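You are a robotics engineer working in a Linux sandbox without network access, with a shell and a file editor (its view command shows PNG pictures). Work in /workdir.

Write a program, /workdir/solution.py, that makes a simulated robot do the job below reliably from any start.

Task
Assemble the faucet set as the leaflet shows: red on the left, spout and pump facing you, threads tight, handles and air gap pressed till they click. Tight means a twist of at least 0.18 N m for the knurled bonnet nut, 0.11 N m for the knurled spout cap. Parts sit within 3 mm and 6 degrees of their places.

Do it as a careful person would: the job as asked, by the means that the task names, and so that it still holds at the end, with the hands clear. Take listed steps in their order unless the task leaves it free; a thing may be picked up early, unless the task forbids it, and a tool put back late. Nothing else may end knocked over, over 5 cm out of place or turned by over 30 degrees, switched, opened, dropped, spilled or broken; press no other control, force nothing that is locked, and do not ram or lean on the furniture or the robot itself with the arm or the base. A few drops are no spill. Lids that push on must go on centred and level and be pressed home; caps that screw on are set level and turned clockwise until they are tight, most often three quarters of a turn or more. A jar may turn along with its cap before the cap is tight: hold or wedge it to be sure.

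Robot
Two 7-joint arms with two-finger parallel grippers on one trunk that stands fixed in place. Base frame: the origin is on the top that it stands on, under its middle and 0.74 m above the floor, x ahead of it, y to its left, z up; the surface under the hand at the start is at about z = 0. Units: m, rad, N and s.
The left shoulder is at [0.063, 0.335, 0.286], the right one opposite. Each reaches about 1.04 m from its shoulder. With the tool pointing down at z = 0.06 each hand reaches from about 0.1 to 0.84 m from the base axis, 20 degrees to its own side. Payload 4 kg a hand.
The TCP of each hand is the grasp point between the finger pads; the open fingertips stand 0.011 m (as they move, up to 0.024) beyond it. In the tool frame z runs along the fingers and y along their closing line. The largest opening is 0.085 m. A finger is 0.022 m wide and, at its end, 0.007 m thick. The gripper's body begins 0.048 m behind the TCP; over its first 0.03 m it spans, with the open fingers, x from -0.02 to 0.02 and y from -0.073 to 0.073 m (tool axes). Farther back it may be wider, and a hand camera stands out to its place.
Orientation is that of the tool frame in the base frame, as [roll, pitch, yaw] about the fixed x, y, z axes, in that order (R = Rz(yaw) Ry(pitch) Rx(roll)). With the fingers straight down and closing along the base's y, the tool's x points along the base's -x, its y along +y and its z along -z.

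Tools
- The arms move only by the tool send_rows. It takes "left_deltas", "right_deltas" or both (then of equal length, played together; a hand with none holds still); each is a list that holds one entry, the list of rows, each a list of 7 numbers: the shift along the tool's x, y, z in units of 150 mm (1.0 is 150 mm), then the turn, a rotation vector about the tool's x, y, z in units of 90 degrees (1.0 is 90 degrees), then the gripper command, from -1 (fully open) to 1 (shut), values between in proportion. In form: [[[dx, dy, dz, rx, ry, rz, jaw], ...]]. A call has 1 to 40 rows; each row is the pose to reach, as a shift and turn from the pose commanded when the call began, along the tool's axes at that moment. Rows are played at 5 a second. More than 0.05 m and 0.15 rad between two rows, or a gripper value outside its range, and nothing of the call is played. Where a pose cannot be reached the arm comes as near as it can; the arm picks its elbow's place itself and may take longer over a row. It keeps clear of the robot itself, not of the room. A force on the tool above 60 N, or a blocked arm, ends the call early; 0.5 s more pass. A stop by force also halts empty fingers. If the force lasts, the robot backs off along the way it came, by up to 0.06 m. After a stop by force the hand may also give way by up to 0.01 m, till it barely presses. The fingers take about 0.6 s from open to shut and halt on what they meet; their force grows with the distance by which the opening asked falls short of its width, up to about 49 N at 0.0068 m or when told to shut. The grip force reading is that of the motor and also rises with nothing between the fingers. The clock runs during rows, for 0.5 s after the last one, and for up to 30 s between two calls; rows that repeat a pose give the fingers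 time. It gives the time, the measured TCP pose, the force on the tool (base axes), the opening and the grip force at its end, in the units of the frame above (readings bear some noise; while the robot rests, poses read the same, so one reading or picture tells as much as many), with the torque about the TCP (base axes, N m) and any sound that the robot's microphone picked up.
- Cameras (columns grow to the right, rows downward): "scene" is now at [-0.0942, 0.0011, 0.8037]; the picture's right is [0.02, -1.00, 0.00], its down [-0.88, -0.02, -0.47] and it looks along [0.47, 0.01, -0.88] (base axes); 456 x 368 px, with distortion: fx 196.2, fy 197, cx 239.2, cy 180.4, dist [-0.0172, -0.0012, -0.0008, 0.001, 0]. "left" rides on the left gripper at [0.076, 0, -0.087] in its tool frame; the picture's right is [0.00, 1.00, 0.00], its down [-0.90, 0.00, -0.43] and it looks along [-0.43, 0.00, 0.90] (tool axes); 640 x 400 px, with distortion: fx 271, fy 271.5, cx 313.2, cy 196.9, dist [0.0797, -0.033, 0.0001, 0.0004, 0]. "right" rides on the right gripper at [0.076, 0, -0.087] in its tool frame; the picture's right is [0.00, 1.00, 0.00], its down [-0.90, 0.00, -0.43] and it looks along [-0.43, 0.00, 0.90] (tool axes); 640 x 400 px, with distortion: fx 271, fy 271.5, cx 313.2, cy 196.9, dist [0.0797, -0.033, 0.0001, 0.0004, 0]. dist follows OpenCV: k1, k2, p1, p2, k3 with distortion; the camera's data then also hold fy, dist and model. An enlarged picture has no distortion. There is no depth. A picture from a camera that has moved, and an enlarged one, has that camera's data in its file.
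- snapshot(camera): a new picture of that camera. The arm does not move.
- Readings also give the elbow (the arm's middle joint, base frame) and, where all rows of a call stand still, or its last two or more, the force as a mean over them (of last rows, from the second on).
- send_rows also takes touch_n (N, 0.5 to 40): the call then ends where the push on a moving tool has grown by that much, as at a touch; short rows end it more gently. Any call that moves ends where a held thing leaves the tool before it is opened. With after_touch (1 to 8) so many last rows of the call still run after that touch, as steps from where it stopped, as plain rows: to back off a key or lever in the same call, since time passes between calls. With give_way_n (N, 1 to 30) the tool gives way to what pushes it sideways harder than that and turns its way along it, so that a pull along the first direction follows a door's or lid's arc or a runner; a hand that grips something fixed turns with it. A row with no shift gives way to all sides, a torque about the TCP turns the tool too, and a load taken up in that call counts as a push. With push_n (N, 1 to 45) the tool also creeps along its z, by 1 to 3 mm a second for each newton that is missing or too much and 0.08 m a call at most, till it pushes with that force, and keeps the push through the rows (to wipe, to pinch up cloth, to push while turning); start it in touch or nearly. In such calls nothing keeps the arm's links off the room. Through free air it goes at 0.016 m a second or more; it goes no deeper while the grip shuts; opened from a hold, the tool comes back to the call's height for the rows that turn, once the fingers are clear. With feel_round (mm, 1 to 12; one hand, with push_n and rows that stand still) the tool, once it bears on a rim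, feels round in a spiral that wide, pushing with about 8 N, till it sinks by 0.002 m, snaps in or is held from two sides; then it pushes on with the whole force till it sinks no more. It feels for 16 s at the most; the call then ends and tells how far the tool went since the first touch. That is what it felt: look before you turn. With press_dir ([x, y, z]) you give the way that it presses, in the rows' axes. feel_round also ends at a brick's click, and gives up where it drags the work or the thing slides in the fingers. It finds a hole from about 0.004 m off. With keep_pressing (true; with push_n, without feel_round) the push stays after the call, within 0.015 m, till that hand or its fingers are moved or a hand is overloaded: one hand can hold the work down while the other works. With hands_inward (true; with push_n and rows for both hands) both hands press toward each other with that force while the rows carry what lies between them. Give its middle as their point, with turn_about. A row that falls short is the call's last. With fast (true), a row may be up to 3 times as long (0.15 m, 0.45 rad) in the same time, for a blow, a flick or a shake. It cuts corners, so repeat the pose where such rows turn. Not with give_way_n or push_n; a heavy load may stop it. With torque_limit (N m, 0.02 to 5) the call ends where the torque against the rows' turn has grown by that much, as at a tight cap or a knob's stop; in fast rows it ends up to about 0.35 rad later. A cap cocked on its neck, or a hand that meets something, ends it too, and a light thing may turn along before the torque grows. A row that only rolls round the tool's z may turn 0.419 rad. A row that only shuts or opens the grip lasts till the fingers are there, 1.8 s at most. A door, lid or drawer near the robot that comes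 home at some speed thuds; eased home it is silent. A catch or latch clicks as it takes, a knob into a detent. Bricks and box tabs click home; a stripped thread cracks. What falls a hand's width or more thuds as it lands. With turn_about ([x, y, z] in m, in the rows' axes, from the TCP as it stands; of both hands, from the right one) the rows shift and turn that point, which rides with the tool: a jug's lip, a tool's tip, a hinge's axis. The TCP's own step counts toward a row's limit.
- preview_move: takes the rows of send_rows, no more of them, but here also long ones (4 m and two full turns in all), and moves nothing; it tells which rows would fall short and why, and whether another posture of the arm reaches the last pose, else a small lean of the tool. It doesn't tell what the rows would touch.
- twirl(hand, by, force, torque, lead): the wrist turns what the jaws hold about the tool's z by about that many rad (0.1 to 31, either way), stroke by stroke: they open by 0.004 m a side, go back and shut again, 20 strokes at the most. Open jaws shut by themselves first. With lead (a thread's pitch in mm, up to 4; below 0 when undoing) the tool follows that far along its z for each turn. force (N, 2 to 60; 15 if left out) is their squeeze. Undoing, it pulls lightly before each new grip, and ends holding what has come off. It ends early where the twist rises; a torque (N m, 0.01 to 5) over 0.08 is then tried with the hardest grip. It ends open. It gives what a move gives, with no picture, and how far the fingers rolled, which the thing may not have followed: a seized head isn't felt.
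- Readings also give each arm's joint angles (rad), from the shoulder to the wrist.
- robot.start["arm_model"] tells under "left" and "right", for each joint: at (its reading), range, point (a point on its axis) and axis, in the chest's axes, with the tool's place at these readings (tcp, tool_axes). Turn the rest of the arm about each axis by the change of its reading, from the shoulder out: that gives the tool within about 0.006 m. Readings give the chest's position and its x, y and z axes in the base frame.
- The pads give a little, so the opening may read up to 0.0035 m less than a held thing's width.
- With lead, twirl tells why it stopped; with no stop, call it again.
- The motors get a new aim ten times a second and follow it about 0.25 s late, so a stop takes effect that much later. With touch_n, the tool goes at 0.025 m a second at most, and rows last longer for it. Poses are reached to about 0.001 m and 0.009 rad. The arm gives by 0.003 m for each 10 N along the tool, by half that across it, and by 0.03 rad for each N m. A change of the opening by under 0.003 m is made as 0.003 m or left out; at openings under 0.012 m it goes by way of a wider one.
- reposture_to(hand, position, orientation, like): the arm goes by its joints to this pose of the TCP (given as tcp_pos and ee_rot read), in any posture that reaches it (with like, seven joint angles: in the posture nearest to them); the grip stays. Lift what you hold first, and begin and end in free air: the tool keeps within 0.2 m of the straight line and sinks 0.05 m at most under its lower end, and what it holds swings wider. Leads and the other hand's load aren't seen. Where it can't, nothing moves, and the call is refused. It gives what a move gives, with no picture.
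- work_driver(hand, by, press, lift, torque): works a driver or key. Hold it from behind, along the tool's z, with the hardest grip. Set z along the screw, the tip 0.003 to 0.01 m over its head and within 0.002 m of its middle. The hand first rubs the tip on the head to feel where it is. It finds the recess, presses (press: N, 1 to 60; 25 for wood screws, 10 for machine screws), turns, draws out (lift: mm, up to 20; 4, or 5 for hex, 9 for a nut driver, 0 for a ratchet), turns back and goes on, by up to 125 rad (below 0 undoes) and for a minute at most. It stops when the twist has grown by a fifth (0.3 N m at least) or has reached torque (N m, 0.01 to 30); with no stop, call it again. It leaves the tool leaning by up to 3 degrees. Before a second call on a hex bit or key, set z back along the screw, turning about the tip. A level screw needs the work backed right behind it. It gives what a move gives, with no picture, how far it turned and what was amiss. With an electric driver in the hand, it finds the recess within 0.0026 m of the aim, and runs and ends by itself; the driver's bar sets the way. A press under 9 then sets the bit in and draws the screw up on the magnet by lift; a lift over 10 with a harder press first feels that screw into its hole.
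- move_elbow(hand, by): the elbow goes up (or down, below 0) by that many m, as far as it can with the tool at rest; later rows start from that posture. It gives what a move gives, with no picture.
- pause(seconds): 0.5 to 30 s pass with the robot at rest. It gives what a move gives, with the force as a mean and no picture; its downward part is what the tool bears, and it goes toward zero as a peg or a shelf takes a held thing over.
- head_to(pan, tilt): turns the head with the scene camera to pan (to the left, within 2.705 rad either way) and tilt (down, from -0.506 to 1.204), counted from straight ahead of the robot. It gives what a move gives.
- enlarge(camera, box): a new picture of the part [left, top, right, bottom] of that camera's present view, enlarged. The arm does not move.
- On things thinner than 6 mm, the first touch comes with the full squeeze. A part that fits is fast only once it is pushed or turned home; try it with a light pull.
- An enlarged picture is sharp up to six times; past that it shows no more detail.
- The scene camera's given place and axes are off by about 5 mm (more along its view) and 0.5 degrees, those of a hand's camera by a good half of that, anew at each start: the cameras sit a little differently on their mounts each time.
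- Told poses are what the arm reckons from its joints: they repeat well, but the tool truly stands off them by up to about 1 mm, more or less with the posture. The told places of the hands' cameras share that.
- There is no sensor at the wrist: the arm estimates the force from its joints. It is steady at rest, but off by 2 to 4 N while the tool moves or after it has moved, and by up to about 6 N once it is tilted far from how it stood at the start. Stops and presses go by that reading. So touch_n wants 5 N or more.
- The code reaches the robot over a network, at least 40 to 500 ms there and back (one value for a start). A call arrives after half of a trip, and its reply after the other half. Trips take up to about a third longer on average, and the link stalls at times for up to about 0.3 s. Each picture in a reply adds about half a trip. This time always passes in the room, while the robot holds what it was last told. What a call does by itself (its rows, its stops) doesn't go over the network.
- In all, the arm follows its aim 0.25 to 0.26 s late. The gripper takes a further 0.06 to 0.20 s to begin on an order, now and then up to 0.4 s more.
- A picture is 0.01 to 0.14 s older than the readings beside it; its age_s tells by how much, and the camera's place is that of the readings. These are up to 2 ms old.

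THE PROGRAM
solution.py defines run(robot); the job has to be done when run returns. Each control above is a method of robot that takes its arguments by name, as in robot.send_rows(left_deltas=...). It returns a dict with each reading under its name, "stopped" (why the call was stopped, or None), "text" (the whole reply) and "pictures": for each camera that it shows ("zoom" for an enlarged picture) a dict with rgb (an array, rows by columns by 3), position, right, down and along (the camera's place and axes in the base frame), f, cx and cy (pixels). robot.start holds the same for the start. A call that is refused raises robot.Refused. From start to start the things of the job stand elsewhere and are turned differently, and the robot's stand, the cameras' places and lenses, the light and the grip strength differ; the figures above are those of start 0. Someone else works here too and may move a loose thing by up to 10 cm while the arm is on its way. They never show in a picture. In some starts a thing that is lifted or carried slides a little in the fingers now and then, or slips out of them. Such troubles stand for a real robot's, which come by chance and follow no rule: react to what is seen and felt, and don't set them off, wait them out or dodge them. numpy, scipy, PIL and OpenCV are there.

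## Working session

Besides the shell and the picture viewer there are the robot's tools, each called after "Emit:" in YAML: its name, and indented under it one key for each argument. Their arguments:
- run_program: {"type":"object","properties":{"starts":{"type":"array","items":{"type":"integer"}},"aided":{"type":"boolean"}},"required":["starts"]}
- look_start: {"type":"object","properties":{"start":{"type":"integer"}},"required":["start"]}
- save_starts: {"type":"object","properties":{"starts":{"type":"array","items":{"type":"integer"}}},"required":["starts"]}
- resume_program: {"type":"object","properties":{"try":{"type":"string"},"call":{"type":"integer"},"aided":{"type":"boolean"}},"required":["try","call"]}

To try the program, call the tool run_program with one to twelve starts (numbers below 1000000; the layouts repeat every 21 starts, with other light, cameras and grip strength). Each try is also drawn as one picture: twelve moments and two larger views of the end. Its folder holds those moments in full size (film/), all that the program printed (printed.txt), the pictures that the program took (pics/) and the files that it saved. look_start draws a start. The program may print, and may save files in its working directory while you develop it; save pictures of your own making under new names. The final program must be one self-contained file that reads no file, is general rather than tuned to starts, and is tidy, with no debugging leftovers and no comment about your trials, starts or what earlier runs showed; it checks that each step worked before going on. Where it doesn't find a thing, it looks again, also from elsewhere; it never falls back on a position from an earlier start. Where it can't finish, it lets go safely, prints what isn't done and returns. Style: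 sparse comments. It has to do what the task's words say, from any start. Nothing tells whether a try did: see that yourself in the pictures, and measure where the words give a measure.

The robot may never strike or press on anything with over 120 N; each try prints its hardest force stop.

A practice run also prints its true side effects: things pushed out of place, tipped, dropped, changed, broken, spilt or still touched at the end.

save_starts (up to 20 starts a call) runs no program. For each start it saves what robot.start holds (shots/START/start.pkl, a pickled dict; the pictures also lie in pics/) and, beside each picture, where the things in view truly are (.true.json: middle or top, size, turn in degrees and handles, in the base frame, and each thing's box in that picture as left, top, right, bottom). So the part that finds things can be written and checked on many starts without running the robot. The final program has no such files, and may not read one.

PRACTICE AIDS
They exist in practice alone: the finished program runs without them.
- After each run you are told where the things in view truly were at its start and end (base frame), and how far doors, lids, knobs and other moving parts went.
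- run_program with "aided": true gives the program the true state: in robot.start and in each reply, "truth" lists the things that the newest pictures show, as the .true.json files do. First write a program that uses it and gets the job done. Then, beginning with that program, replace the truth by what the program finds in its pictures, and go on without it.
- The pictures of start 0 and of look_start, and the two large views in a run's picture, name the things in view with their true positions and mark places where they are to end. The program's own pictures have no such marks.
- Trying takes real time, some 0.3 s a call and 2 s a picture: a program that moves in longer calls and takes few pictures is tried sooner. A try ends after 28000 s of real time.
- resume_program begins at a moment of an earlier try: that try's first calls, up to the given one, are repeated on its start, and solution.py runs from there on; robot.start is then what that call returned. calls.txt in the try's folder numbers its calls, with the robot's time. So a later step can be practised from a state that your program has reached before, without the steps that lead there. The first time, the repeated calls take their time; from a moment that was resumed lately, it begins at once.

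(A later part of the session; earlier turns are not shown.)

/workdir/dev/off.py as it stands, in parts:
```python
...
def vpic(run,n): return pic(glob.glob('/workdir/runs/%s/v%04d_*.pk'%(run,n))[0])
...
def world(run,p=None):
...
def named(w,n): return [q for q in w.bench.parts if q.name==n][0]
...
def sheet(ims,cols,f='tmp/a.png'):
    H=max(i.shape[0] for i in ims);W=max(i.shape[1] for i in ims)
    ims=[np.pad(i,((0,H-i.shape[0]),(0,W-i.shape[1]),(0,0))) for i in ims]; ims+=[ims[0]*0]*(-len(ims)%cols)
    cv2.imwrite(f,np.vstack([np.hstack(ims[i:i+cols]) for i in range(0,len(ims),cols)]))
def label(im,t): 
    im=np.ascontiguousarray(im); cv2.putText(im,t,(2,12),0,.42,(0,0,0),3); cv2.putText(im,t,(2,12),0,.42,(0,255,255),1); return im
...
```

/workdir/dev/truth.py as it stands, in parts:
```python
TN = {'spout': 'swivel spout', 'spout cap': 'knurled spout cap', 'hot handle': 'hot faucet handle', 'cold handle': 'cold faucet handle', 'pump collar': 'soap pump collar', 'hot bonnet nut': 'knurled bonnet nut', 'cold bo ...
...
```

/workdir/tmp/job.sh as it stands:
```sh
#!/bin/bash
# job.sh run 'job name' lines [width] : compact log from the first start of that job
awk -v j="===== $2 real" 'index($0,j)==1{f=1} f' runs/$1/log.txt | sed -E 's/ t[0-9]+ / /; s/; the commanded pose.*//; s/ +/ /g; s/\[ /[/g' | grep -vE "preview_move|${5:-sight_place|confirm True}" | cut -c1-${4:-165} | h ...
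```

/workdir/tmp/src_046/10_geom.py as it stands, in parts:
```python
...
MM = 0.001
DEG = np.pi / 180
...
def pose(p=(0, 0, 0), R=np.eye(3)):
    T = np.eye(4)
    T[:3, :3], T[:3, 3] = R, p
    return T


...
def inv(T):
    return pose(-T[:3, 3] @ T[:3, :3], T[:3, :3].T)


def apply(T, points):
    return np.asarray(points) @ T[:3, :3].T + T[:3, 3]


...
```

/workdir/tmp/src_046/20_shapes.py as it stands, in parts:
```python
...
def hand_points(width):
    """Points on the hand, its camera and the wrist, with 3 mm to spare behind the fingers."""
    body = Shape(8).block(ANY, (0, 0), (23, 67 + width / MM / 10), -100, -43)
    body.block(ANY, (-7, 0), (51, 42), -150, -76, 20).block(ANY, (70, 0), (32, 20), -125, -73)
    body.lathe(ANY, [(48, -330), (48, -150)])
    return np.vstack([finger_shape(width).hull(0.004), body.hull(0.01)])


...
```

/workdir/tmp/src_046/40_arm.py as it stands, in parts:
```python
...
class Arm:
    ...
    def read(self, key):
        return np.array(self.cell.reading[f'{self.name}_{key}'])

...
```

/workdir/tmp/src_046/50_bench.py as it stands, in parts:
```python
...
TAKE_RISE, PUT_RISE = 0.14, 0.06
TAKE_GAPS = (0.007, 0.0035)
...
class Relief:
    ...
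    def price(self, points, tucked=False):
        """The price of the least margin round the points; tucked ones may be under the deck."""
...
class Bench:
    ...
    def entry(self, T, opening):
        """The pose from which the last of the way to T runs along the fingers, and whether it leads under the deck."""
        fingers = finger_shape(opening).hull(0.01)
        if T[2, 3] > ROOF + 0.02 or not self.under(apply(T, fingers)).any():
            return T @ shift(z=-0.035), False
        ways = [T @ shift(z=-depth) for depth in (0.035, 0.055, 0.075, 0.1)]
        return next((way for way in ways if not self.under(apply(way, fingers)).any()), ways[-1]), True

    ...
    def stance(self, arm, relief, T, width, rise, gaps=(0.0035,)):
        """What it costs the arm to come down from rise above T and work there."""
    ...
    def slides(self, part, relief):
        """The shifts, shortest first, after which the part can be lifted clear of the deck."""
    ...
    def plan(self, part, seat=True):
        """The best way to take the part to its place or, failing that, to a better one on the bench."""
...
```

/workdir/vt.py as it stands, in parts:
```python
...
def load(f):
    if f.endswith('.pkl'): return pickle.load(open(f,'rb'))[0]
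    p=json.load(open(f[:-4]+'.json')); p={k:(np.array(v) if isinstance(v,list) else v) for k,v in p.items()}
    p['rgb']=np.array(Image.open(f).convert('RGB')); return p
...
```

Emit:
run_program:
  starts: [180,181,182,183,184,185,186,187,188,189,190,191]
  aided: true

```text
start 180: the program ran to its end; ended at 1252 s after 589 calls; force stops 0; side effects: none; picture: runs/046_start180/film.png
truly, at the start (base frame, m): hot cartridge middle [0.482, 0.438, 0.032], turned -28.0 degrees; cold cartridge middle [0.635, -0.212, 0.032], turned 138.0 degrees; deck plate middle [0.203, 0.156, 0.01], turned 114.0 degrees; swivel spout middle [0.436, -0.385, 0.056], turned -90.0 degrees; soap pump collar middle [0.564, 0.464, 0.018], turned 52.0 degrees; soap pump middle [0.47, 0.385, 0.058], turned -90.0 degrees; knurled bonnet nut middle [0.225, 0.47, 0.009], turned 67.0 degrees; hot faucet handle middle [0.462, 0.249, 0.034], turned 34.0 degrees; knurled bonnet nut middle [0.165, -0.234, 0.009], turned 135.0 degrees; cold faucet handle middle [0.449, -0.271, 0.034], turned 40.0 degrees; knurled spout cap middle [0.391, -0.555, 0.012], turned -173.0 degrees; air gap cap middle [0.631, 0.364, 0.009], turned 38.0 degrees; air gap cover middle [0.207, -0.401, 0.023], turned 167.0 degrees; leaflet middle [0.662, 0.072, 0.133], turned -94.0 degrees
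truly, at the end (base frame, m): hot cartridge middle [0.365, 0.099, 0.126], turned 167.0 degrees; cold cartridge middle [0.365, -0.1, 0.126], turned -153.0 degrees; deck plate middle [0.366, -0.001, 0.094], turned 90.0 degrees; swivel spout middle [0.283, 0.0, 0.151], turned -90.0 degrees; soap pump collar middle [0.366, 0.179, 0.084], turned 67.0 degrees; soap pump middle [0.336, 0.179, 0.082], turned -90.0 degrees; hot faucet handle middle [0.365, 0.099, 0.139], turned -90.0 degrees; cold faucet handle middle [0.365, -0.1, 0.139], turned 180.0 degrees; knurled spout cap middle [0.365, 0.0, 0.181], turned 147.0 degrees; air gap cap middle [0.365, -0.178, 0.115], turned 158.0 degrees; air gap cover middle [0.365, -0.178, 0.111], turned 167.0 degrees
real 1440 sim 1252 []

start 181: the program ran to its end; ended at 1517 s after 587 calls; force stops 0; side effects: none; picture: runs/046_start181/film.png
truly, at the start (base frame, m): hot cartridge middle [0.434, 0.319, 0.032], turned -176.0 degrees; cold cartridge middle [0.505, -0.034, 0.032], turned 70.0 degrees; deck plate middle [0.217, 0.087, 0.01], turned -100.0 degrees; swivel spout middle [0.436, -0.385, 0.056], turned -90.0 degrees; soap pump collar middle [0.187, 0.341, 0.018], turned -111.0 degrees; soap pump middle [0.486, 0.417, 0.009], turned -154.0 degrees; knurled bonnet nut middle [0.334, 0.554, 0.009], turned -149.0 degrees; hot faucet handle middle [0.492, 0.224, 0.034], turned -96.0 degrees; knurled bonnet nut middle [0.647, -0.402, 0.009], turned -26.0 degrees; cold faucet handle middle [0.482, -0.178, 0.034], turned -87.0 degrees; knurled spout cap middle [0.414, -0.519, 0.012], turned 179.0 degrees; air gap cap middle [0.476, 0.09, 0.009], turned -85.0 degrees; air gap cover middle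 [0.157, -0.251, 0.023], turned -2.0 degrees; leaflet middle [0.674, 0.008, 0.133], turned -82.0 degrees
truly, at the end (base frame, m): hot cartridge middle [0.365, 0.1, 0.126], turned -161.0 degrees; cold cartridge middle [0.365, -0.1, 0.126], turned -171.0 degrees; deck plate middle [0.366, 0.001, 0.094], turned 90.0 degrees; swivel spout middle [0.283, 0.001, 0.151], turned -91.0 degrees; soap pump collar middle [0.364, 0.178, 0.084], turned 49.0 degrees; soap pump middle [0.333, 0.178, 0.082], turned -90.0 degrees; knurled bonnet nut middle [0.365, 0.1, 0.12], turned -100.0 degrees; hot faucet handle middle [0.365, 0.1, 0.139], turned 90.0 degrees; knurled bonnet nut middle [0.365, -0.1, 0.12], turned -17.0 degrees; cold faucet handle middle [0.365, -0.1, 0.139], turned 180.0 degrees; knurled spout cap middle [0.365, 0.0, 0.181], turned -24.0 degrees; air gap cap middle [0.365, -0.178, 0.115], turned -2.0 degrees; air gap cover middle [0.365, -0.178, 0.111], turned 163.0 degrees
real 1642 sim 1517 []

start 182: the program ran to its end; ended at 1260 s after 582 calls; force stops 0; side effects: none; picture: runs/046_start182/film.png
truly, at the start (base frame, m): hot cartridge middle [0.19, 0.592, 0.032], turned 143.0 degrees; cold cartridge middle [0.328, -0.341, 0.032], turned 170.0 degrees; deck plate middle [0.121, 0.107, 0.01], turned -98.0 degrees; swivel spout middle [0.386, -0.185, 0.056], turned -90.0 degrees; soap pump collar middle [0.497, 0.613, 0.018], turned -54.0 degrees; soap pump middle [0.463, 0.516, 0.009], turned 92.0 degrees; knurled bonnet nut middle [0.285, 0.679, 0.009], turned 72.0 degrees; hot faucet handle middle [0.43, 0.411, 0.034], turned 127.0 degrees; knurled bonnet nut middle [0.24, -0.356, 0.009], turned 135.0 degrees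; cold faucet handle middle [0.43, -0.058, 0.034], turned -26.0 degrees; knurled spout cap middle [0.153, -0.103, 0.012], turned 145.0 degrees; air gap cap middle [0.152, 0.339, 0.009], turned -169.0 degrees; air gap cover middle [0.613, -0.047, 0.023], turned 3.0 degrees; leaflet middle [0.603, 0.22, 0.133], turned -92.0 degrees
truly, at the end (base frame, m): hot cartridge middle [0.315, 0.3, 0.126], turned 84.0 degrees; deck plate middle [0.316, 0.201, 0.094], turned -90.0 degrees; swivel spout middle [0.233, 0.199, 0.151], turned -89.0 degrees; soap pump collar middle [0.314, 0.379, 0.084], turned -9.0 degrees; soap pump middle [0.284, 0.378, 0.082], turned -89.0 degrees; knurled bonnet nut middle [0.315, 0.3, 0.12], turned 88.0 degrees; hot faucet handle middle [0.315, 0.3, 0.139], turned 0.0 degrees; cold faucet handle middle [0.315, 0.1, 0.139], turned -90.0 degrees; knurled spout cap middle [0.315, 0.2, 0.181], turned 120.0 degrees; air gap cover middle [0.315, 0.022, 0.111], turned -177.0 degrees
real 1458 sim 1260 []

start 183: the program ran to its end; ended at 1426 s after 673 calls; force stops 0; side effects: none; picture: runs/046_start183/film.png
truly, at the start (base frame, m): hot cartridge middle [0.468, -0.199, 0.032], turned -37.0 degrees; cold cartridge middle [0.173, -0.307, 0.032], turned -95.0 degrees; deck plate middle [0.13, -0.168, 0.01], turned 37.0 degrees; swivel spout middle [0.436, -0.585, 0.056], turned -90.0 degrees; soap pump collar middle [0.338, 0.322, 0.018], turned -134.0 degrees; soap pump middle [0.483, 0.241, 0.009], turned 91.0 degrees; knurled bonnet nut middle [0.452, 0.143, 0.009], turned -120.0 degrees; hot faucet handle middle [0.439, 0.061, 0.034], turned -99.0 degrees; knurled bonnet nut middle [0.355, -0.686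, 0.009], turned 50.0 degrees; cold faucet handle middle [0.478, -0.461, 0.034], turned -94.0 degrees; knurled spout cap middle [0.626, -0.477, 0.012], turned 4.0 degrees; air gap cap middle [0.195, 0.041, 0.009], turned 109.0 degrees; air gap cover middle [0.38, -0.49, 0.023], turned -30.0 degrees; leaflet middle [0.652, -0.142, 0.133], turned -93.0 degrees
truly, at the end (base frame, m): hot cartridge middle [0.365, -0.1, 0.126], turned 68.0 degrees; deck plate middle [0.365, -0.2, 0.094], turned 90.0 degrees; swivel spout middle [0.283, -0.199, 0.151], turned -90.0 degrees; soap pump collar middle [0.364, -0.022, 0.084], turned -67.0 degrees; soap pump middle [0.334, -0.023, 0.082], turned -90.0 degrees; knurled bonnet nut middle [0.365, -0.1, 0.12], turned 14.0 degrees; hot faucet handle middle [0.365, -0.1, 0.139], turned 90.0 degrees; cold faucet handle middle [0.365, -0.3, 0.139], turned 92.0 degrees; knurled spout cap middle [0.365, -0.2, 0.181], turned 175.0 degrees; air gap cover middle [0.365, -0.378, 0.111], turned -60.0 degrees
real 1610 sim 1426 []

start 184: the program ran to its end; ended at 4504 s after 2079 calls; force stops 0; side effects: none; picture: runs/046_start184/film.png
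truly, at the start (base frame, m): hot cartridge middle [0.319, 0.462, 0.032], turned -55.0 degrees; cold cartridge middle [0.102, -0.191, 0.032], turned -18.0 degrees; deck plate middle [0.209, 0.066, 0.01], turned -102.0 degrees; swivel spout middle [0.436, -0.285, 0.056], turned -90.0 degrees; soap pump collar middle [0.251, 0.491, 0.018], turned 86.0 degrees; soap pump middle [0.494, 0.456, 0.009], turned -54.0 degrees; knurled bonnet nut middle [0.219, 0.361, 0.009], turned -70.0 degrees; hot faucet handle middle [0.464, 0.259, 0.034], turned 13.0 degrees; knurled bonnet nut middle [0.256, -0.425, 0.009], turned -142.0 degrees; cold faucet handle middle [0.461, -0.144, 0.034], turned 10.0 degrees; knurled spout cap middle [0.376, -0.175, 0.012], turned -101.0 degrees; air gap cap middle [0.326, 0.574, 0.009], turned 69.0 degrees; air gap cover middle [0.242, -0.35, 0.023], turned 7.0 degrees; leaflet middle [0.662, 0.059, 0.133], turned -79.0 degrees
truly, at the end (base frame, m): hot cartridge middle [0.366, 0.2, 0.126], turned -114.0 degrees; deck plate middle [0.365, 0.099, 0.094], turned -90.0 degrees; swivel spout middle [0.283, 0.097, 0.151], turned -88.0 degrees; soap pump collar middle [0.323, 0.286, 0.018], turned -69.0 degrees; soap pump middle [0.494, 0.456, 0.009], turned -54.0 degrees; knurled bonnet nut middle [0.365, 0.2, 0.12], turned -68.0 degrees; hot faucet handle middle [0.366, 0.2, 0.139], turned -90.0 degrees; cold faucet handle middle [0.365, -0.001, 0.139], turned 90.0 degrees; knurled spout cap middle [0.365, 0.1, 0.181], turned 111.0 degrees; air gap cap middle [0.365, -0.078, 0.115], turned 69.0 degrees; air gap cover middle [0.242, -0.35, 0.023], turned 7.0 degrees; leaflet middle [0.662, 0.059, 0.133], turned -79.0 degrees
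pump collar: it slipped out of the fingers
pump collar: it slipped out of the fingers
pump collar: there is no way to take it
LATE
real 4523 sim 4504 ['pump collar', 'air gap cover', 'soap pump']

start 185: the program ran to its end; ended at 1338 s after 595 calls; force stops 0; side effects: none; picture: runs/046_start185/film.png
truly, at the start (base frame, m): hot cartridge middle [0.509, 0.3, 0.032], turned -9.0 degrees; cold cartridge middle [0.409, -0.257, 0.032], turned -13.0 degrees; deck plate middle [0.166, -0.143, 0.01], turned -136.0 degrees; swivel spout middle [0.386, -0.435, 0.056], turned -90.0 degrees; soap pump collar middle [0.137, 0.053, 0.018], turned -102.0 degrees; soap pump middle [0.463, 0.361, 0.009], turned 108.0 degrees; knurled bonnet nut middle [0.403, -0.014, 0.009], turned 47.0 degrees; hot faucet handle middle [0.523, 0.197, 0.034], turned -111.0 degrees; knurled bonnet nut middle [0.46, -0.167, 0.009], turned -8.0 degrees; cold faucet handle middle [0.423, -0.337, 0.034], turned -115.0 degrees; air gap cap middle [0.343, 0.213, 0.009], turned -14.0 degrees; air gap cover middle [0.317, -0.553, 0.023], turned 134.0 degrees; leaflet middle [0.622, -0.111, 0.133], turned -98.0 degrees
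truly, at the end (base frame, m): hot cartridge middle [0.315, 0.05, 0.126], turned -114.0 degrees; cold cartridge middle [0.314, -0.15, 0.126], turned 108.0 degrees; deck plate middle [0.315, -0.051, 0.094], turned 90.0 degrees; swivel spout middle [0.233, -0.049, 0.151], turned -90.0 degrees; soap pump collar middle [0.314, 0.128, 0.084], turned -120.0 degrees; soap pump middle [0.284, 0.127, 0.082], turned -88.0 degrees; knurled bonnet nut middle [0.315, -0.15, 0.12], turned 127.0 degrees; hot faucet handle middle [0.315, 0.05, 0.139], turned -90.0 degrees; knurled bonnet nut middle [0.315, 0.05, 0.12], turned -62.0 degrees; cold faucet handle middle [0.314, -0.15, 0.139], turned 90.0 degrees; knurled spout cap middle [0.315, -0.05, 0.181], turned 76.0 degrees; air gap cap middle [0.315, -0.228, 0.115], turned 136.0 degrees; air gap cover middle [0.315, -0.228, 0.111], turned -76.0 degrees
real 1540 sim 1338 []

start 186: the program ran to its end; ended at 1642 s after 672 calls; force stops 0; side effects: none; picture: runs/046_start186/film.png
truly, at the start (base frame, m): cold cartridge middle [0.203, -0.134, 0.032], turned 135.0 degrees; deck plate middle [0.111, 0.028, 0.01], turned 80.0 degrees; swivel spout middle [0.386, -0.185, 0.056], turned -90.0 degrees; soap pump collar middle [0.53, 0.497, 0.018], turned 177.0 degrees; soap pump middle [0.444, 0.67, 0.009], turned -6.0 degrees; hot faucet handle middle [0.381, 0.482, 0.034], turned -51.0 degrees; knurled bonnet nut middle [0.591, -0.167, 0.009], turned -92.0 degrees; cold faucet handle middle [0.467, -0.096, 0.034], turned -61.0 degrees; knurled spout cap middle [0.374, -0.251, 0.012], turned -177.0 degrees; air gap cap middle [0.558, 0.561, 0.009], turned 152.0 degrees; air gap cover middle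 [0.203, -0.038, 0.023], turned 171.0 degrees; pocket screw box middle [0.45, 0.76, 0.038], turned 5.0 degrees; leaflet middle [0.558, 0.188, 0.133], turned -105.0 degrees
truly, at the end (base frame, m): deck plate middle [0.316, 0.199, 0.094], turned 90.0 degrees; swivel spout middle [0.233, 0.2, 0.151], turned -90.0 degrees; soap pump collar middle [0.314, 0.377, 0.084], turned -155.0 degrees; soap pump middle [0.283, 0.376, 0.082], turned -89.0 degrees; hot faucet handle middle [0.315, 0.3, 0.139], turned 0.0 degrees; cold faucet handle middle [0.315, 0.1, 0.139], turned 0.0 degrees; knurled spout cap middle [0.315, 0.2, 0.181], turned 114.0 degrees; air gap cap middle [0.315, 0.022, 0.115], turned -10.0 degrees; air gap cover middle [0.315, 0.022, 0.111], turned 37.0 degrees
deck plate: it slipped out of the fingers
real 1732 sim 1642 []

start 187: the program ran to its end; ended at 1762 s after 788 calls; force stops 0; side effects: none; picture: runs/046_start187/film.png
truly, at the start (base frame, m): hot cartridge middle [0.244, 0.072, 0.032], turned -154.0 degrees; cold cartridge middle [0.464, -0.107, 0.032], turned -31.0 degrees; deck plate middle [0.147, -0.092, 0.01], turned 61.0 degrees; swivel spout middle [0.436, -0.485, 0.056], turned -90.0 degrees; soap pump collar middle [0.471, -0.039, 0.018], turned 139.0 degrees; soap pump middle [0.509, 0.355, 0.009], turned 173.0 degrees; knurled bonnet nut middle [0.562, 0.336, 0.009], turned 122.0 degrees; hot faucet handle middle [0.49, 0.148, 0.034], turned -120.0 degrees; cold faucet handle middle [0.426, -0.415, 0.034], turned -77.0 degrees; knurled spout cap middle [0.38, -0.668, 0.012], turned 49.0 degrees; air gap cap middle [0.284, 0.298, 0.009], turned -145.0 degrees; air gap cover middle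 [0.186, -0.332, 0.023], turned -17.0 degrees
truly, at the end (base frame, m): hot cartridge middle [0.365, 0.0, 0.126], turned 53.0 degrees; cold cartridge middle [0.365, -0.2, 0.126], turned -167.0 degrees; deck plate middle [0.366, -0.101, 0.094], turned -90.0 degrees; swivel spout middle [0.283, -0.1, 0.151], turned -90.0 degrees; soap pump collar middle [0.366, 0.078, 0.084], turned -127.0 degrees; soap pump middle [0.336, 0.078, 0.082], turned -90.0 degrees; knurled bonnet nut middle [0.365, 0.0, 0.12], turned 62.0 degrees; hot faucet handle middle [0.365, 0.0, 0.139], turned 0.0 degrees; cold faucet handle middle [0.365, -0.2, 0.139], turned 0.0 degrees; knurled spout cap middle [0.365, -0.1, 0.181], turned 36.0 degrees; air gap cap middle [0.365, -0.278, 0.115], turned -39.0 degrees; air gap cover middle [0.365, -0.278, 0.111], turned 141.0 degrees
deck plate: it cannot be put there as it sits in the fingers
hot handle: it slipped out of the fingers
hot handle: it slipped out of the fingers
hot handle: it slipped out of the fingers
air gap cover: it cannot be made out in the fingers
air gap cover: it slipped out of the fingers
real 2059 sim 1762 []

start 188: the program ran to its end; ended at 1321 s after 586 calls; force stops 0; side effects: none; picture: runs/046_start188/film.png
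truly, at the start (base frame, m): hot cartridge middle [0.502, 0.518, 0.032], turned 159.0 degrees; cold cartridge middle [0.244, -0.309, 0.032], turned 177.0 degrees; deck plate middle [0.2, -0.055, 0.01], turned 92.0 degrees; swivel spout middle [0.436, -0.335, 0.056], turned -90.0 degrees; soap pump collar middle [0.195, 0.539, 0.018], turned 157.0 degrees; soap pump middle [0.48, 0.445, 0.009], turned -113.0 degrees; knurled bonnet nut middle [0.65, 0.393, 0.009], turned -57.0 degrees; hot faucet handle middle [0.471, 0.285, 0.034], turned 129.0 degrees; knurled bonnet nut middle [0.355, -0.467, 0.009], turned 180.0 degrees; cold faucet handle middle [0.619, -0.199, 0.034], turned -103.0 degrees; knurled spout cap middle [0.22, -0.247, 0.012], turned 137.0 degrees; air gap cap middle [0.279, 0.42, 0.009], turned 92.0 degrees; air gap cover middle [0.476, -0.235, 0.023], turned -129.0 degrees; leaflet middle [0.67, 0.125, 0.133], turned -95.0 degrees
truly, at the end (base frame, m): hot cartridge middle [0.365, 0.15, 0.126], turned -22.0 degrees; deck plate middle [0.366, 0.049, 0.094], turned 90.0 degrees; swivel spout middle [0.283, 0.05, 0.151], turned -90.0 degrees; soap pump collar middle [0.364, 0.228, 0.084], turned 174.0 degrees; soap pump middle [0.334, 0.226, 0.082], turned -88.0 degrees; knurled bonnet nut middle [0.365, -0.05, 0.12], turned 105.0 degrees; hot faucet handle middle [0.365, 0.15, 0.139], turned 0.0 degrees; cold faucet handle middle [0.364, -0.05, 0.139], turned 0.0 degrees; knurled spout cap middle [0.365, 0.05, 0.181], turned 156.0 degrees; air gap cap middle [0.365, -0.128, 0.115], turned -43.0 degrees; air gap cover middle [0.365, -0.128, 0.111], turned 5.0 degrees
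real 1516 sim 1321 []

start 189: the program ran to its end; ended at 1533 s after 646 calls; force stops 0; side effects: none; picture: runs/046_start189/film.png
truly, at the start (base frame, m): hot cartridge middle [0.541, 0.514, 0.032], turned 137.0 degrees; cold cartridge middle [0.184, -0.298, 0.032], turned -27.0 degrees; deck plate middle [0.13, -0.099, 0.01], turned -82.0 degrees; swivel spout middle [0.436, -0.335, 0.056], turned -90.0 degrees; soap pump collar middle [0.145, 0.205, 0.018], turned -131.0 degrees; soap pump middle [0.494, 0.234, 0.009], turned -170.0 degrees; knurled bonnet nut middle [0.257, 0.38, 0.009], turned -17.0 degrees; hot faucet handle middle [0.461, 0.232, 0.034], turned 53.0 degrees; knurled bonnet nut middle [0.477, -0.119, 0.009], turned -177.0 degrees; cold faucet handle middle [0.602, -0.223, 0.034], turned -175.0 degrees; knurled spout cap middle [0.629, -0.384, 0.012], turned 103.0 degrees; air gap cap middle [0.209, 0.309, 0.009], turned -9.0 degrees; air gap cover middle [0.336, -0.498, 0.023], turned 6.0 degrees; leaflet middle [0.65, 0.102, 0.133], turned -84.0 degrees
truly, at the end (base frame, m): hot cartridge middle [0.366, 0.15, 0.126], turned 62.0 degrees; deck plate middle [0.366, 0.049, 0.094], turned -90.0 degrees; swivel spout middle [0.283, 0.051, 0.151], turned -90.0 degrees; soap pump collar middle [0.366, 0.228, 0.084], turned 59.0 degrees; soap pump middle [0.335, 0.228, 0.082], turned -90.0 degrees; knurled bonnet nut middle [0.365, -0.05, 0.12], turned 42.0 degrees; hot faucet handle middle [0.366, 0.15, 0.139], turned 0.0 degrees; knurled bonnet nut middle [0.365, 0.15, 0.12], turned 4.0 degrees; cold faucet handle middle [0.365, -0.051, 0.139], turned 0.0 degrees; knurled spout cap middle [0.365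, 0.05, 0.181], turned -90.0 degrees; air gap cover middle [0.365, -0.128, 0.111], turned -54.0 degrees
real 1722 sim 1533 []

start 190: the program ran to its end; ended at 1317 s after 605 calls; force stops 0; side effects: none; picture: runs/046_start190/film.png
truly, at the start (base frame, m): hot cartridge middle [0.414, 0.336, 0.032], turned -65.0 degrees; cold cartridge middle [0.268, -0.172, 0.032], turned -87.0 degrees; deck plate middle [0.157, 0.154, 0.01], turned -103.0 degrees; swivel spout middle [0.436, -0.385, 0.056], turned -90.0 degrees; soap pump collar middle [0.584, 0.285, 0.018], turned -73.0 degrees; soap pump middle [0.47, 0.385, 0.058], turned -90.0 degrees; knurled bonnet nut middle [0.239, 0.414, 0.009], turned 8.0 degrees; hot faucet handle middle [0.504, 0.2, 0.034], turned 112.0 degrees; knurled bonnet nut middle [0.196, -0.319, 0.009], turned 86.0 degrees; cold faucet handle middle [0.468, -0.067, 0.034], turned 132.0 degrees; knurled spout cap middle [0.326, -0.494, 0.012], turned 78.0 degrees; air gap cap middle [0.57, 0.409, 0.009], turned 177.0 degrees; air gap cover middle [0.405, -0.305, 0.023], turned -61.0 degrees
truly, at the end (base frame, m): hot cartridge middle [0.365, 0.101, 0.126], turned 161.0 degrees; cold cartridge middle [0.365, -0.1, 0.126], turned 94.0 degrees; deck plate middle [0.366, -0.001, 0.094], turned 90.0 degrees; swivel spout middle [0.283, 0.001, 0.151], turned -90.0 degrees; soap pump collar middle [0.364, 0.177, 0.084], turned 18.0 degrees; soap pump middle [0.334, 0.177, 0.082], turned -90.0 degrees; knurled bonnet nut middle [0.365, 0.1, 0.12], turned -25.0 degrees; hot faucet handle middle [0.365, 0.101, 0.139], turned -179.0 degrees; knurled bonnet nut middle [0.365, -0.1, 0.12], turned -155.0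 degrees; cold faucet handle middle [0.365, -0.1, 0.139], turned 0.0 degrees; knurled spout cap middle [0.365, 0.0, 0.181], turned -156.0 degrees; air gap cap middle [0.365, -0.178, 0.115], turned 27.0 degrees; air gap cover middle [0.365, -0.178, 0.111], turned 150.0 degrees
deck plate: it cannot be put there as it sits in the fingers
real 1564 sim 1317 []

start 191: the program ran to its end; ended at 1760 s after 702 calls; force stops 0; side effects: none; picture: runs/046_start191/film.png
truly, at the start (base frame, m): hot cartridge middle [0.261, 0.059, 0.032], turned 86.0 degrees; cold cartridge middle [0.491, -0.577, 0.032], turned -38.0 degrees; deck plate middle [0.224, -0.105, 0.01], turned -81.0 degrees; swivel spout middle [0.436, -0.485, 0.056], turned -90.0 degrees; soap pump collar middle [0.212, 0.268, 0.018], turned -80.0 degrees; soap pump middle [0.475, 0.292, 0.009], turned 126.0 degrees; knurled bonnet nut middle [0.372, 0.47, 0.009], turned -79.0 degrees; hot faucet handle middle [0.473, 0.174, 0.034], turned 159.0 degrees; knurled bonnet nut middle [0.112, -0.216, 0.009], turned -10.0 degrees; cold faucet handle middle [0.492, -0.354, 0.034], turned -1.0 degrees; knurled spout cap middle [0.389, -0.6, 0.012], turned -74.0 degrees; air gap cap middle [0.422, 0.356, 0.009], turned 38.0 degrees; air gap cover middle [0.191, -0.335, 0.023], turned 20.0 degrees; leaflet middle [0.673, -0.196, 0.133], turned -98.0 degrees
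truly, at the end (base frame, m): deck plate middle [0.366, -0.099, 0.094], turned -90.0 degrees; swivel spout middle [0.283, -0.1, 0.151], turned -90.0 degrees; soap pump collar middle [0.364, 0.078, 0.084], turned 90.0 degrees; soap pump middle [0.334, 0.077, 0.082], turned -89.0 degrees; knurled bonnet nut middle [0.365, 0.0, 0.12], turned -4.0 degrees; hot faucet handle middle [0.365, 0.0, 0.139], turned 0.0 degrees; cold faucet handle middle [0.364, -0.2, 0.139], turned 0.0 degrees; knurled spout cap middle [0.365, -0.1, 0.181], turned -67.0 degrees; air gap cap middle [0.365, -0.278, 0.115], turned -142.0 degrees; air gap cover middle [0.365, -0.278, 0.111], turned 20.0 degrees
real 1901 sim 1759 []
```

```bash
cd /workdir; tmp/job.sh 046_start184 'pump collar' 90 170 'sight_place'
```

```text
===== pump collar real 1429
501 confirm True like 0.98 1.00 1.00 w10.3 #0 / 0.60 0.96 1.00 w3.1 #0 err[0.9 -0. -0.1] lean 0/0
505 confirm True like 0.99 1.00 1.00 w10.0 #0 / 0.46 0.73 1.00 w0.3 #0 err[0.7 -0.3 -0.4] lean 0/0
505 approach left w40 open 54 tilt 15 cost 0.3 0.1 seats True at [255.6 494.7 45.5] slide [0. 0. 0.]
507 reach_in miss [0.4 -0.3 -0.3]
511 load w38.9 moved [-0.2 0.1 0.1] [-0.1 0.1 0.1] like 0.99 1.00 0.98 w8.9 #0 err[0.3 -0.3 -0.4] lean 0/0
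 > 514 send_rows play line stopped in row 9 (left hand): the held thing left the tool
!!!!! 514 pump collar it slipped out of the fingers
===== pump collar real 1455
521 seek pump collar [302.8 455.2 12.2] err[-1.4 2.5 0.6] lean 69/69
525 confirm True like 0.98 1.00 1.00 w9.9 #0 / 0.98 1.00 1.00 w9.8 #0 / 0.66 0.10 1.00 w1.9 #0 err[-0.5 1.4 0.5] lean 69/69
529 confirm True like 0.94 1.00 1.00 w9.2 #0 / 0.96 1.00 1.00 w9.4 #0 / 0.57 1.00 1.00 w3.1 #0 err[-0.4 1.5 0. ] lean 69/69
529 approach left w40 open 54 tilt 39 cost 1.0 0.4 seats True at [279.8 485.5 37.9] slide [0. 0. 0.]
531 reach_in miss [0.4 -0.3 -0. ]
535 load w40.0 moved [-0.1 0. 0.2] [-0. -0. -0.] like 0.99 0.99 0.98 w9.6 #0 err[-0.1 1.3 -0.1] lean 69/69
 > 538 send_rows play line stopped in row 12 (left hand): the held thing left the tool
!!!!! 538 pump collar it slipped out of the fingers
===== pump collar real 1497
563 seek pump collar [323.5 297.9 -0. ] err[0.5 11.9 -0. ] lean 0/180
571 confirm False like 0.00 0.00 0.00 w-0.1 #0 / 0.00 0.00 0.00 w-0.1 #0 / 0.00 0.00 0.00 w-0.1 #0 err[0.5 11.9 -0. ] lean 0/180
594 seek pump collar [700.5 641.2 -0.1] err[377.5 355.2 -0.1] lean 0/180
601 confirm False like 0.51 0.41 1.00 w0.9 #0 / 0.61 0.52 1.00 w2.1 #0 / 0.58 0.44 1.00 w1.6 #0 err[377.5 355.2 -0.1] lean 0/180
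 > 605 reposture_to jump travel 
625 seek pump collar [560.5 98. -0.1] err[237.5 -188. -0.1] lean 0/180
629 confirm False like 0.54 0.91 1.00 w2.1 #3 / 0.55 0.52 1.00 w2.2 #0 / 0.45 0.91 1.00 w1.2 #0 err[237.5 -188. -0.1] lean 0/180
 > 638 reposture_to jump travel 
 > 713 reposture_to jump travel 
 > 733 reposture_to jump travel it found no way there; nothing moved
 > 750 reposture_to jump travel 
776 seek pump collar [325.2 285.3 35.9] err[2.2 -0.8 -0.1] lean 180/180
781 confirm False like 0.00 0.70 0.00 w-0.2 #0 / 0.00 0.00 0.00 w-0.1 #0 / 0.46 0.70 0.14 w0.1 #0 err[2.2 -0.8 -0.1] lean 180/180
 > 834 reposture_to jump travel it found no way there; nothing moved
 > 882 reposture_to jump travel 
 > 884 reposture_to jump travel 
 > 923 reposture_to jump travel 
 > 942 reposture_to jump travel 
 > 963 reposture_to jump travel 
968 seek pump collar [718.7 647.5 19.9] err[377.7 360.5 1.9] lean 90/180
 > 972 reposture_to jump travel 
976 confirm False like 0.65 0.69 1.00 w2.7 #3 / 0.62 0.74 1.00 w2.6 #0 / 0.65 0.40 1.00 w2.5 #0 err[377.7 360.5 1.9] lean 90/180
999 seek pump collar [156.9 63.9 19.9] err[-180.8 -232.5 1.9] lean 90/180
1006 confirm False like 0.28 0.00 1.00 w-0.8 #0 / 0.30 0.00 1.00 w-0.7 #0 / 0.30 0.00 1.00 w-0.8 #0 err[-180.8 -232.5 1.9] lean 90/180
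 > 1018 reposture_to jump travel 
 > 1073 reposture_to jump travel 
 > 1075 reposture_to jump travel 
 > 1116 reposture_to jump travel 
 > 1127 reposture_to jump travel it found no way there; nothing moved
1185 seek pump collar [691.5 670. 19.9] err[379.9 370. 1.9] lean 90/180
 > 1189 reposture_to jump travel 
1190 confirm False like 0.58 0.71 1.00 w1.5 #0 / 0.64 0.52 1.00 w2.8 #0 / 0.60 0.47 1.00 w2.2 #0 err[379.9 370. 1.9] lean 90/180
 > 1207 reposture_to jump travel 
 > 1218 reposture_to jump travel 
 > 1250 reposture_to jump travel it found no way there; nothing moved
 > 1255 reposture_to jump travel 
 > 1290 reposture_to jump travel 
 > 1292 reposture_to jump travel it found no way there; nothing moved
 > 1323 reposture_to jump travel 
1341 seek pump collar [303. 272.6 -0.1] err[-20. -13.4 -0.1] lean 0/180
1346 confirm False like 0.31 0.00 0.31 w-0.5 #0 / 0.30 0.00 0.31 w-0.4 #0 / 0.30 0.00 0.21 w-0.5 #0 err[-20. -13.4 -0.1] lean 0/180
 > 1403 reposture_to jump travel it found no way there; nothing moved
 > 1448 reposture_to jump travel 
 > 1450 reposture_to jump travel it found no way there; nothing moved
 > 1473 reposture_to jump travel 
 > 1494 reposture_to jump travel 
 > 1515 reposture_to jump travel 
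1520 seek pump collar [580. 269.6 12.1] err[240.6 -20.2 0.6] lean 69/180
!!!!! 1520 pump collar there is no way to take it
===== pump collar real 3348
 > 1526 reposture_to jump travel 
1549 seek pump collar [255.8 111.4 19.9] err[-49.3 -175.6 1.9] lean 90/180
1554 confirm False like 0.14 0.00 0.59 w-0.9 #0 / 0.17 0.00 0.58 w-0.8 #0 / 0.20 0.00 0.65 w-0.9 #0 err[-49.3 -175.6 1.9] lean 90/180
1586 seek pump collar [118.5 53.9 12.1] err[-190.1 -223.6 0.6] lean 69/180
1593 confirm False like 0.33 0.00 1.00 w-0.7 #0 / 0.37 0.00 1.00 w-0.5 #0 / 0.32 0.00 1.00 w-0.8 #0 err[-190.1 -223.6 0.6] lean 69/180
 > 1663 reposture_to jump travel 
 > 1665 reposture_to jump travel 
 > 1703 reposture_to jump travel 
 > 1709 reposture_to jump travel it found no way there; nothing moved
 > 1738 reposture_to jump travel 
1775 seek pump collar [251.4 60.4 12.1] err[-55. -223.1 0.6] lean 69/180
1779 confirm False like 0.37 0.00 1.00 w-0.6 #0 / 0.42 0.00 1.00 w-0.4 #0 / 0.37 0.00 1.00 w-0.6 #0 err[-55. -223.1 0.6] lean 69/180
1811 seek pump collar [133.7 76.4 12.1] err[-192.6 -226.1 0.5] lean 69/180
1815 confirm False like 0.33 0.00 1.00 w-0.8 #0 / 0.33 0.00 1.00 w-0.6 #0 / 0.28 0.00 1.00 w-1.0 #0 err[-192.6 -226.1 0.5] lean 69/180
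 > 1885 reposture_to jump travel 
 > 1887 reposture_to jump travel 
 > 1925 reposture_to jump travel 
 > 1931 reposture_to jump travel it found no way there; nothing moved
 > 1960 reposture_to jump travel 
1997 seek pump collar [480.8 632.8 19.9] err[139.8 345.5 1.9] lean 90/180
2001 confirm False like 0.52 1.00 1.00 w2.1 #3 / 0.67 1.00 1.00 w3.4 #0 / 0.58 0.91 1.00 w1.9 #0 err[139.8 345.5 1.9] lean 90/180
2024 seek pump collar [459.1 636.8 0. ] err[136.1 350.8 0. ] lean 0/180
```

```bash
cd /workdir; cat > tmp/q6.py <<'EOF'
exec(open('dev/off.py').read())
import re
rows=[]
for lg in sorted(glob.glob('runs/0[1-4]*_start*/log.txt')):
    run=lg.split('/')[1]
    if int(run[:3])<16: continue
    L=open(lg).read(); ev=[(int(n),nm) for n,nm in re.findall(r'!!!!! (\d+) (.*?) it slipped',L)]
    if not ev: continue
    drop='DROP' in L
    fs=sorted(glob.glob('runs/%s/v*.pk'%run)); ns=[int(os.path.basename(f)[1:5]) for f in fs]
    for n,nm in ev:
        got=None
        for f,k in zip(fs,ns):
            if not n+2<k<n+120: continue
            p=pickle.load(open(f,'rb'))
            if not p.get('truth') or p['deck'] is None: continue
            l=[t for t in p['truth'] if t['name']==TN.get(nm,nm)]
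            if 'nut' in nm:
                o=p['parts'][('cold' if 'hot' in nm else 'hot')+' bonnet nut'][0]
                if o is not None: l=[t for t in l if np.linalg.norm(np.array(t['centre'][:2])-o[:2,3])>.02]
            if l: got=(apply(inv(p['deck']),l[0]['centre'])/MM,l[0]['tilt']); break
        rows.append((run,n,nm,drop,got))
pickle.dump(rows,open('tmp/drops.pk','wb'))
for d in (False,True):
    r=[x for x in rows if x[3]==d]; g=[x for x in r if x[4]]
    print('practice drops' if d else 'real slips',len(r),'seen',len(g),'on deck',sum(x[4][0][2]>80 for x in g),'floor',sum(x[4][0][2]<-50 for x in g))
    for x in r:
        if not x[4]: print('   unseen',x[:3])
        elif abs(x[4][0][0])<70 and abs(x[4][0][1])<230 and x[4][0][2]<64 or x[4][0][2]<-50: print('  ',x[:3],x[4][0].round(),x[4][1])
EOF
python3 tmp/q6.py
```

```text
real slips 45 seen 45 on deck 0 floor 0
   ('023_start107', 566, 'air gap cover') [ -69. -202.   21.] 89
   ('046_start184', 538, 'pump collar') [-42. 187.  18.] 180
practice drops 0 seen 0 on deck 0 floor 0
```

```bash
cd /workdir; cat > tmp/q7.py <<'EOF'
exec(open('dev/off.py').read())
run='046_start184'
fs=sorted(glob.glob('runs/%s/v*.pk'%run)); print([os.path.basename(f)[1:-3] for f in fs if 740<int(os.path.basename(f)[1:5])<785])
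p=vpic(run,781); w=world(run,p); part=named(w,'pump collar'); b=w.bench; print(apply(inv(b.pose),part.middle)/MM)
t=time.time(); m=b.plan(part); print(m.cost,time.time()-t)
relief=b.relief(part); print(len(b.slides(part,relief)))
for g in part.grips:
    T0=part.pose@g.tool
    if T0[2,2]>0.05: continue
    free=[]; ik=[]
    for S in part.twins:
        T=part.pose@S@g.tool; entry,tucked=b.entry(T,g.width+.014); hand=hand_points(g.width+.007)
        pr=[relief.price(apply(X,hand),tucked) for X in (T,(T+entry)/2,entry)]
        if max(pr)<np.inf: free.append((round(np.arctan2(T[1,2],T[0,2])/DEG),max(pr),[round(b.stance(a,relief,T,g.width,TAKE_RISE,TAKE_GAPS).cost,1) for a in w.arms]))
    print(round(g.width/MM),round(np.arccos(-T0[2,2])/DEG),'cam up' if T0[2,0]>0 else 'cam down',free)
ims=[]
for n in (563,781)+tuple(int(os.path.basename(f)[1:5]) for f in fs if 'scans' in f and int(os.path.basename(f)[1:5])<780)[-6:]:
    q=vpic(run,n); ims.append(label(cv2.resize(q['rgb'][:,:,::-1],(480,300)),str(n)))
sheet(ims,3)
EOF
python3 tmp/q7.py
```

```text
['0742_scans', '0746_scans', '0754_scans', '0758_scans', '0762_scans', '0769_scans', '0776_scans', '0781_confirm']
[-39.39 186.69  14.95]
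12.401666825324908 10.148184061050415
10
40 0 cam up []
40 15 cam down []
40 30 cam down []
40 45 cam down []
40 60 cam down []
40 75 cam down []
40 90 cam down []
40 90 cam up []
40 75 cam up []
40 60 cam up [(-45, 2.5, [inf, inf]), (-60, 2.5, [inf, inf]), (-75, 2.5, [np.float64(4.1), inf]), (-90, 2.5, [np.float64(4.5), inf])]
40 45 cam up []
40 30 cam up []
40 15 cam up []
40 0 cam up []
25 0 cam up []
25 15 cam down []
25 30 cam down []
25 45 cam down []
25 60 cam down []
25 60 cam up []
25 45 cam up []
25 30 cam up []
25 15 cam up []
25 0 cam up []
36 90 cam down []
36 90 cam up []
```

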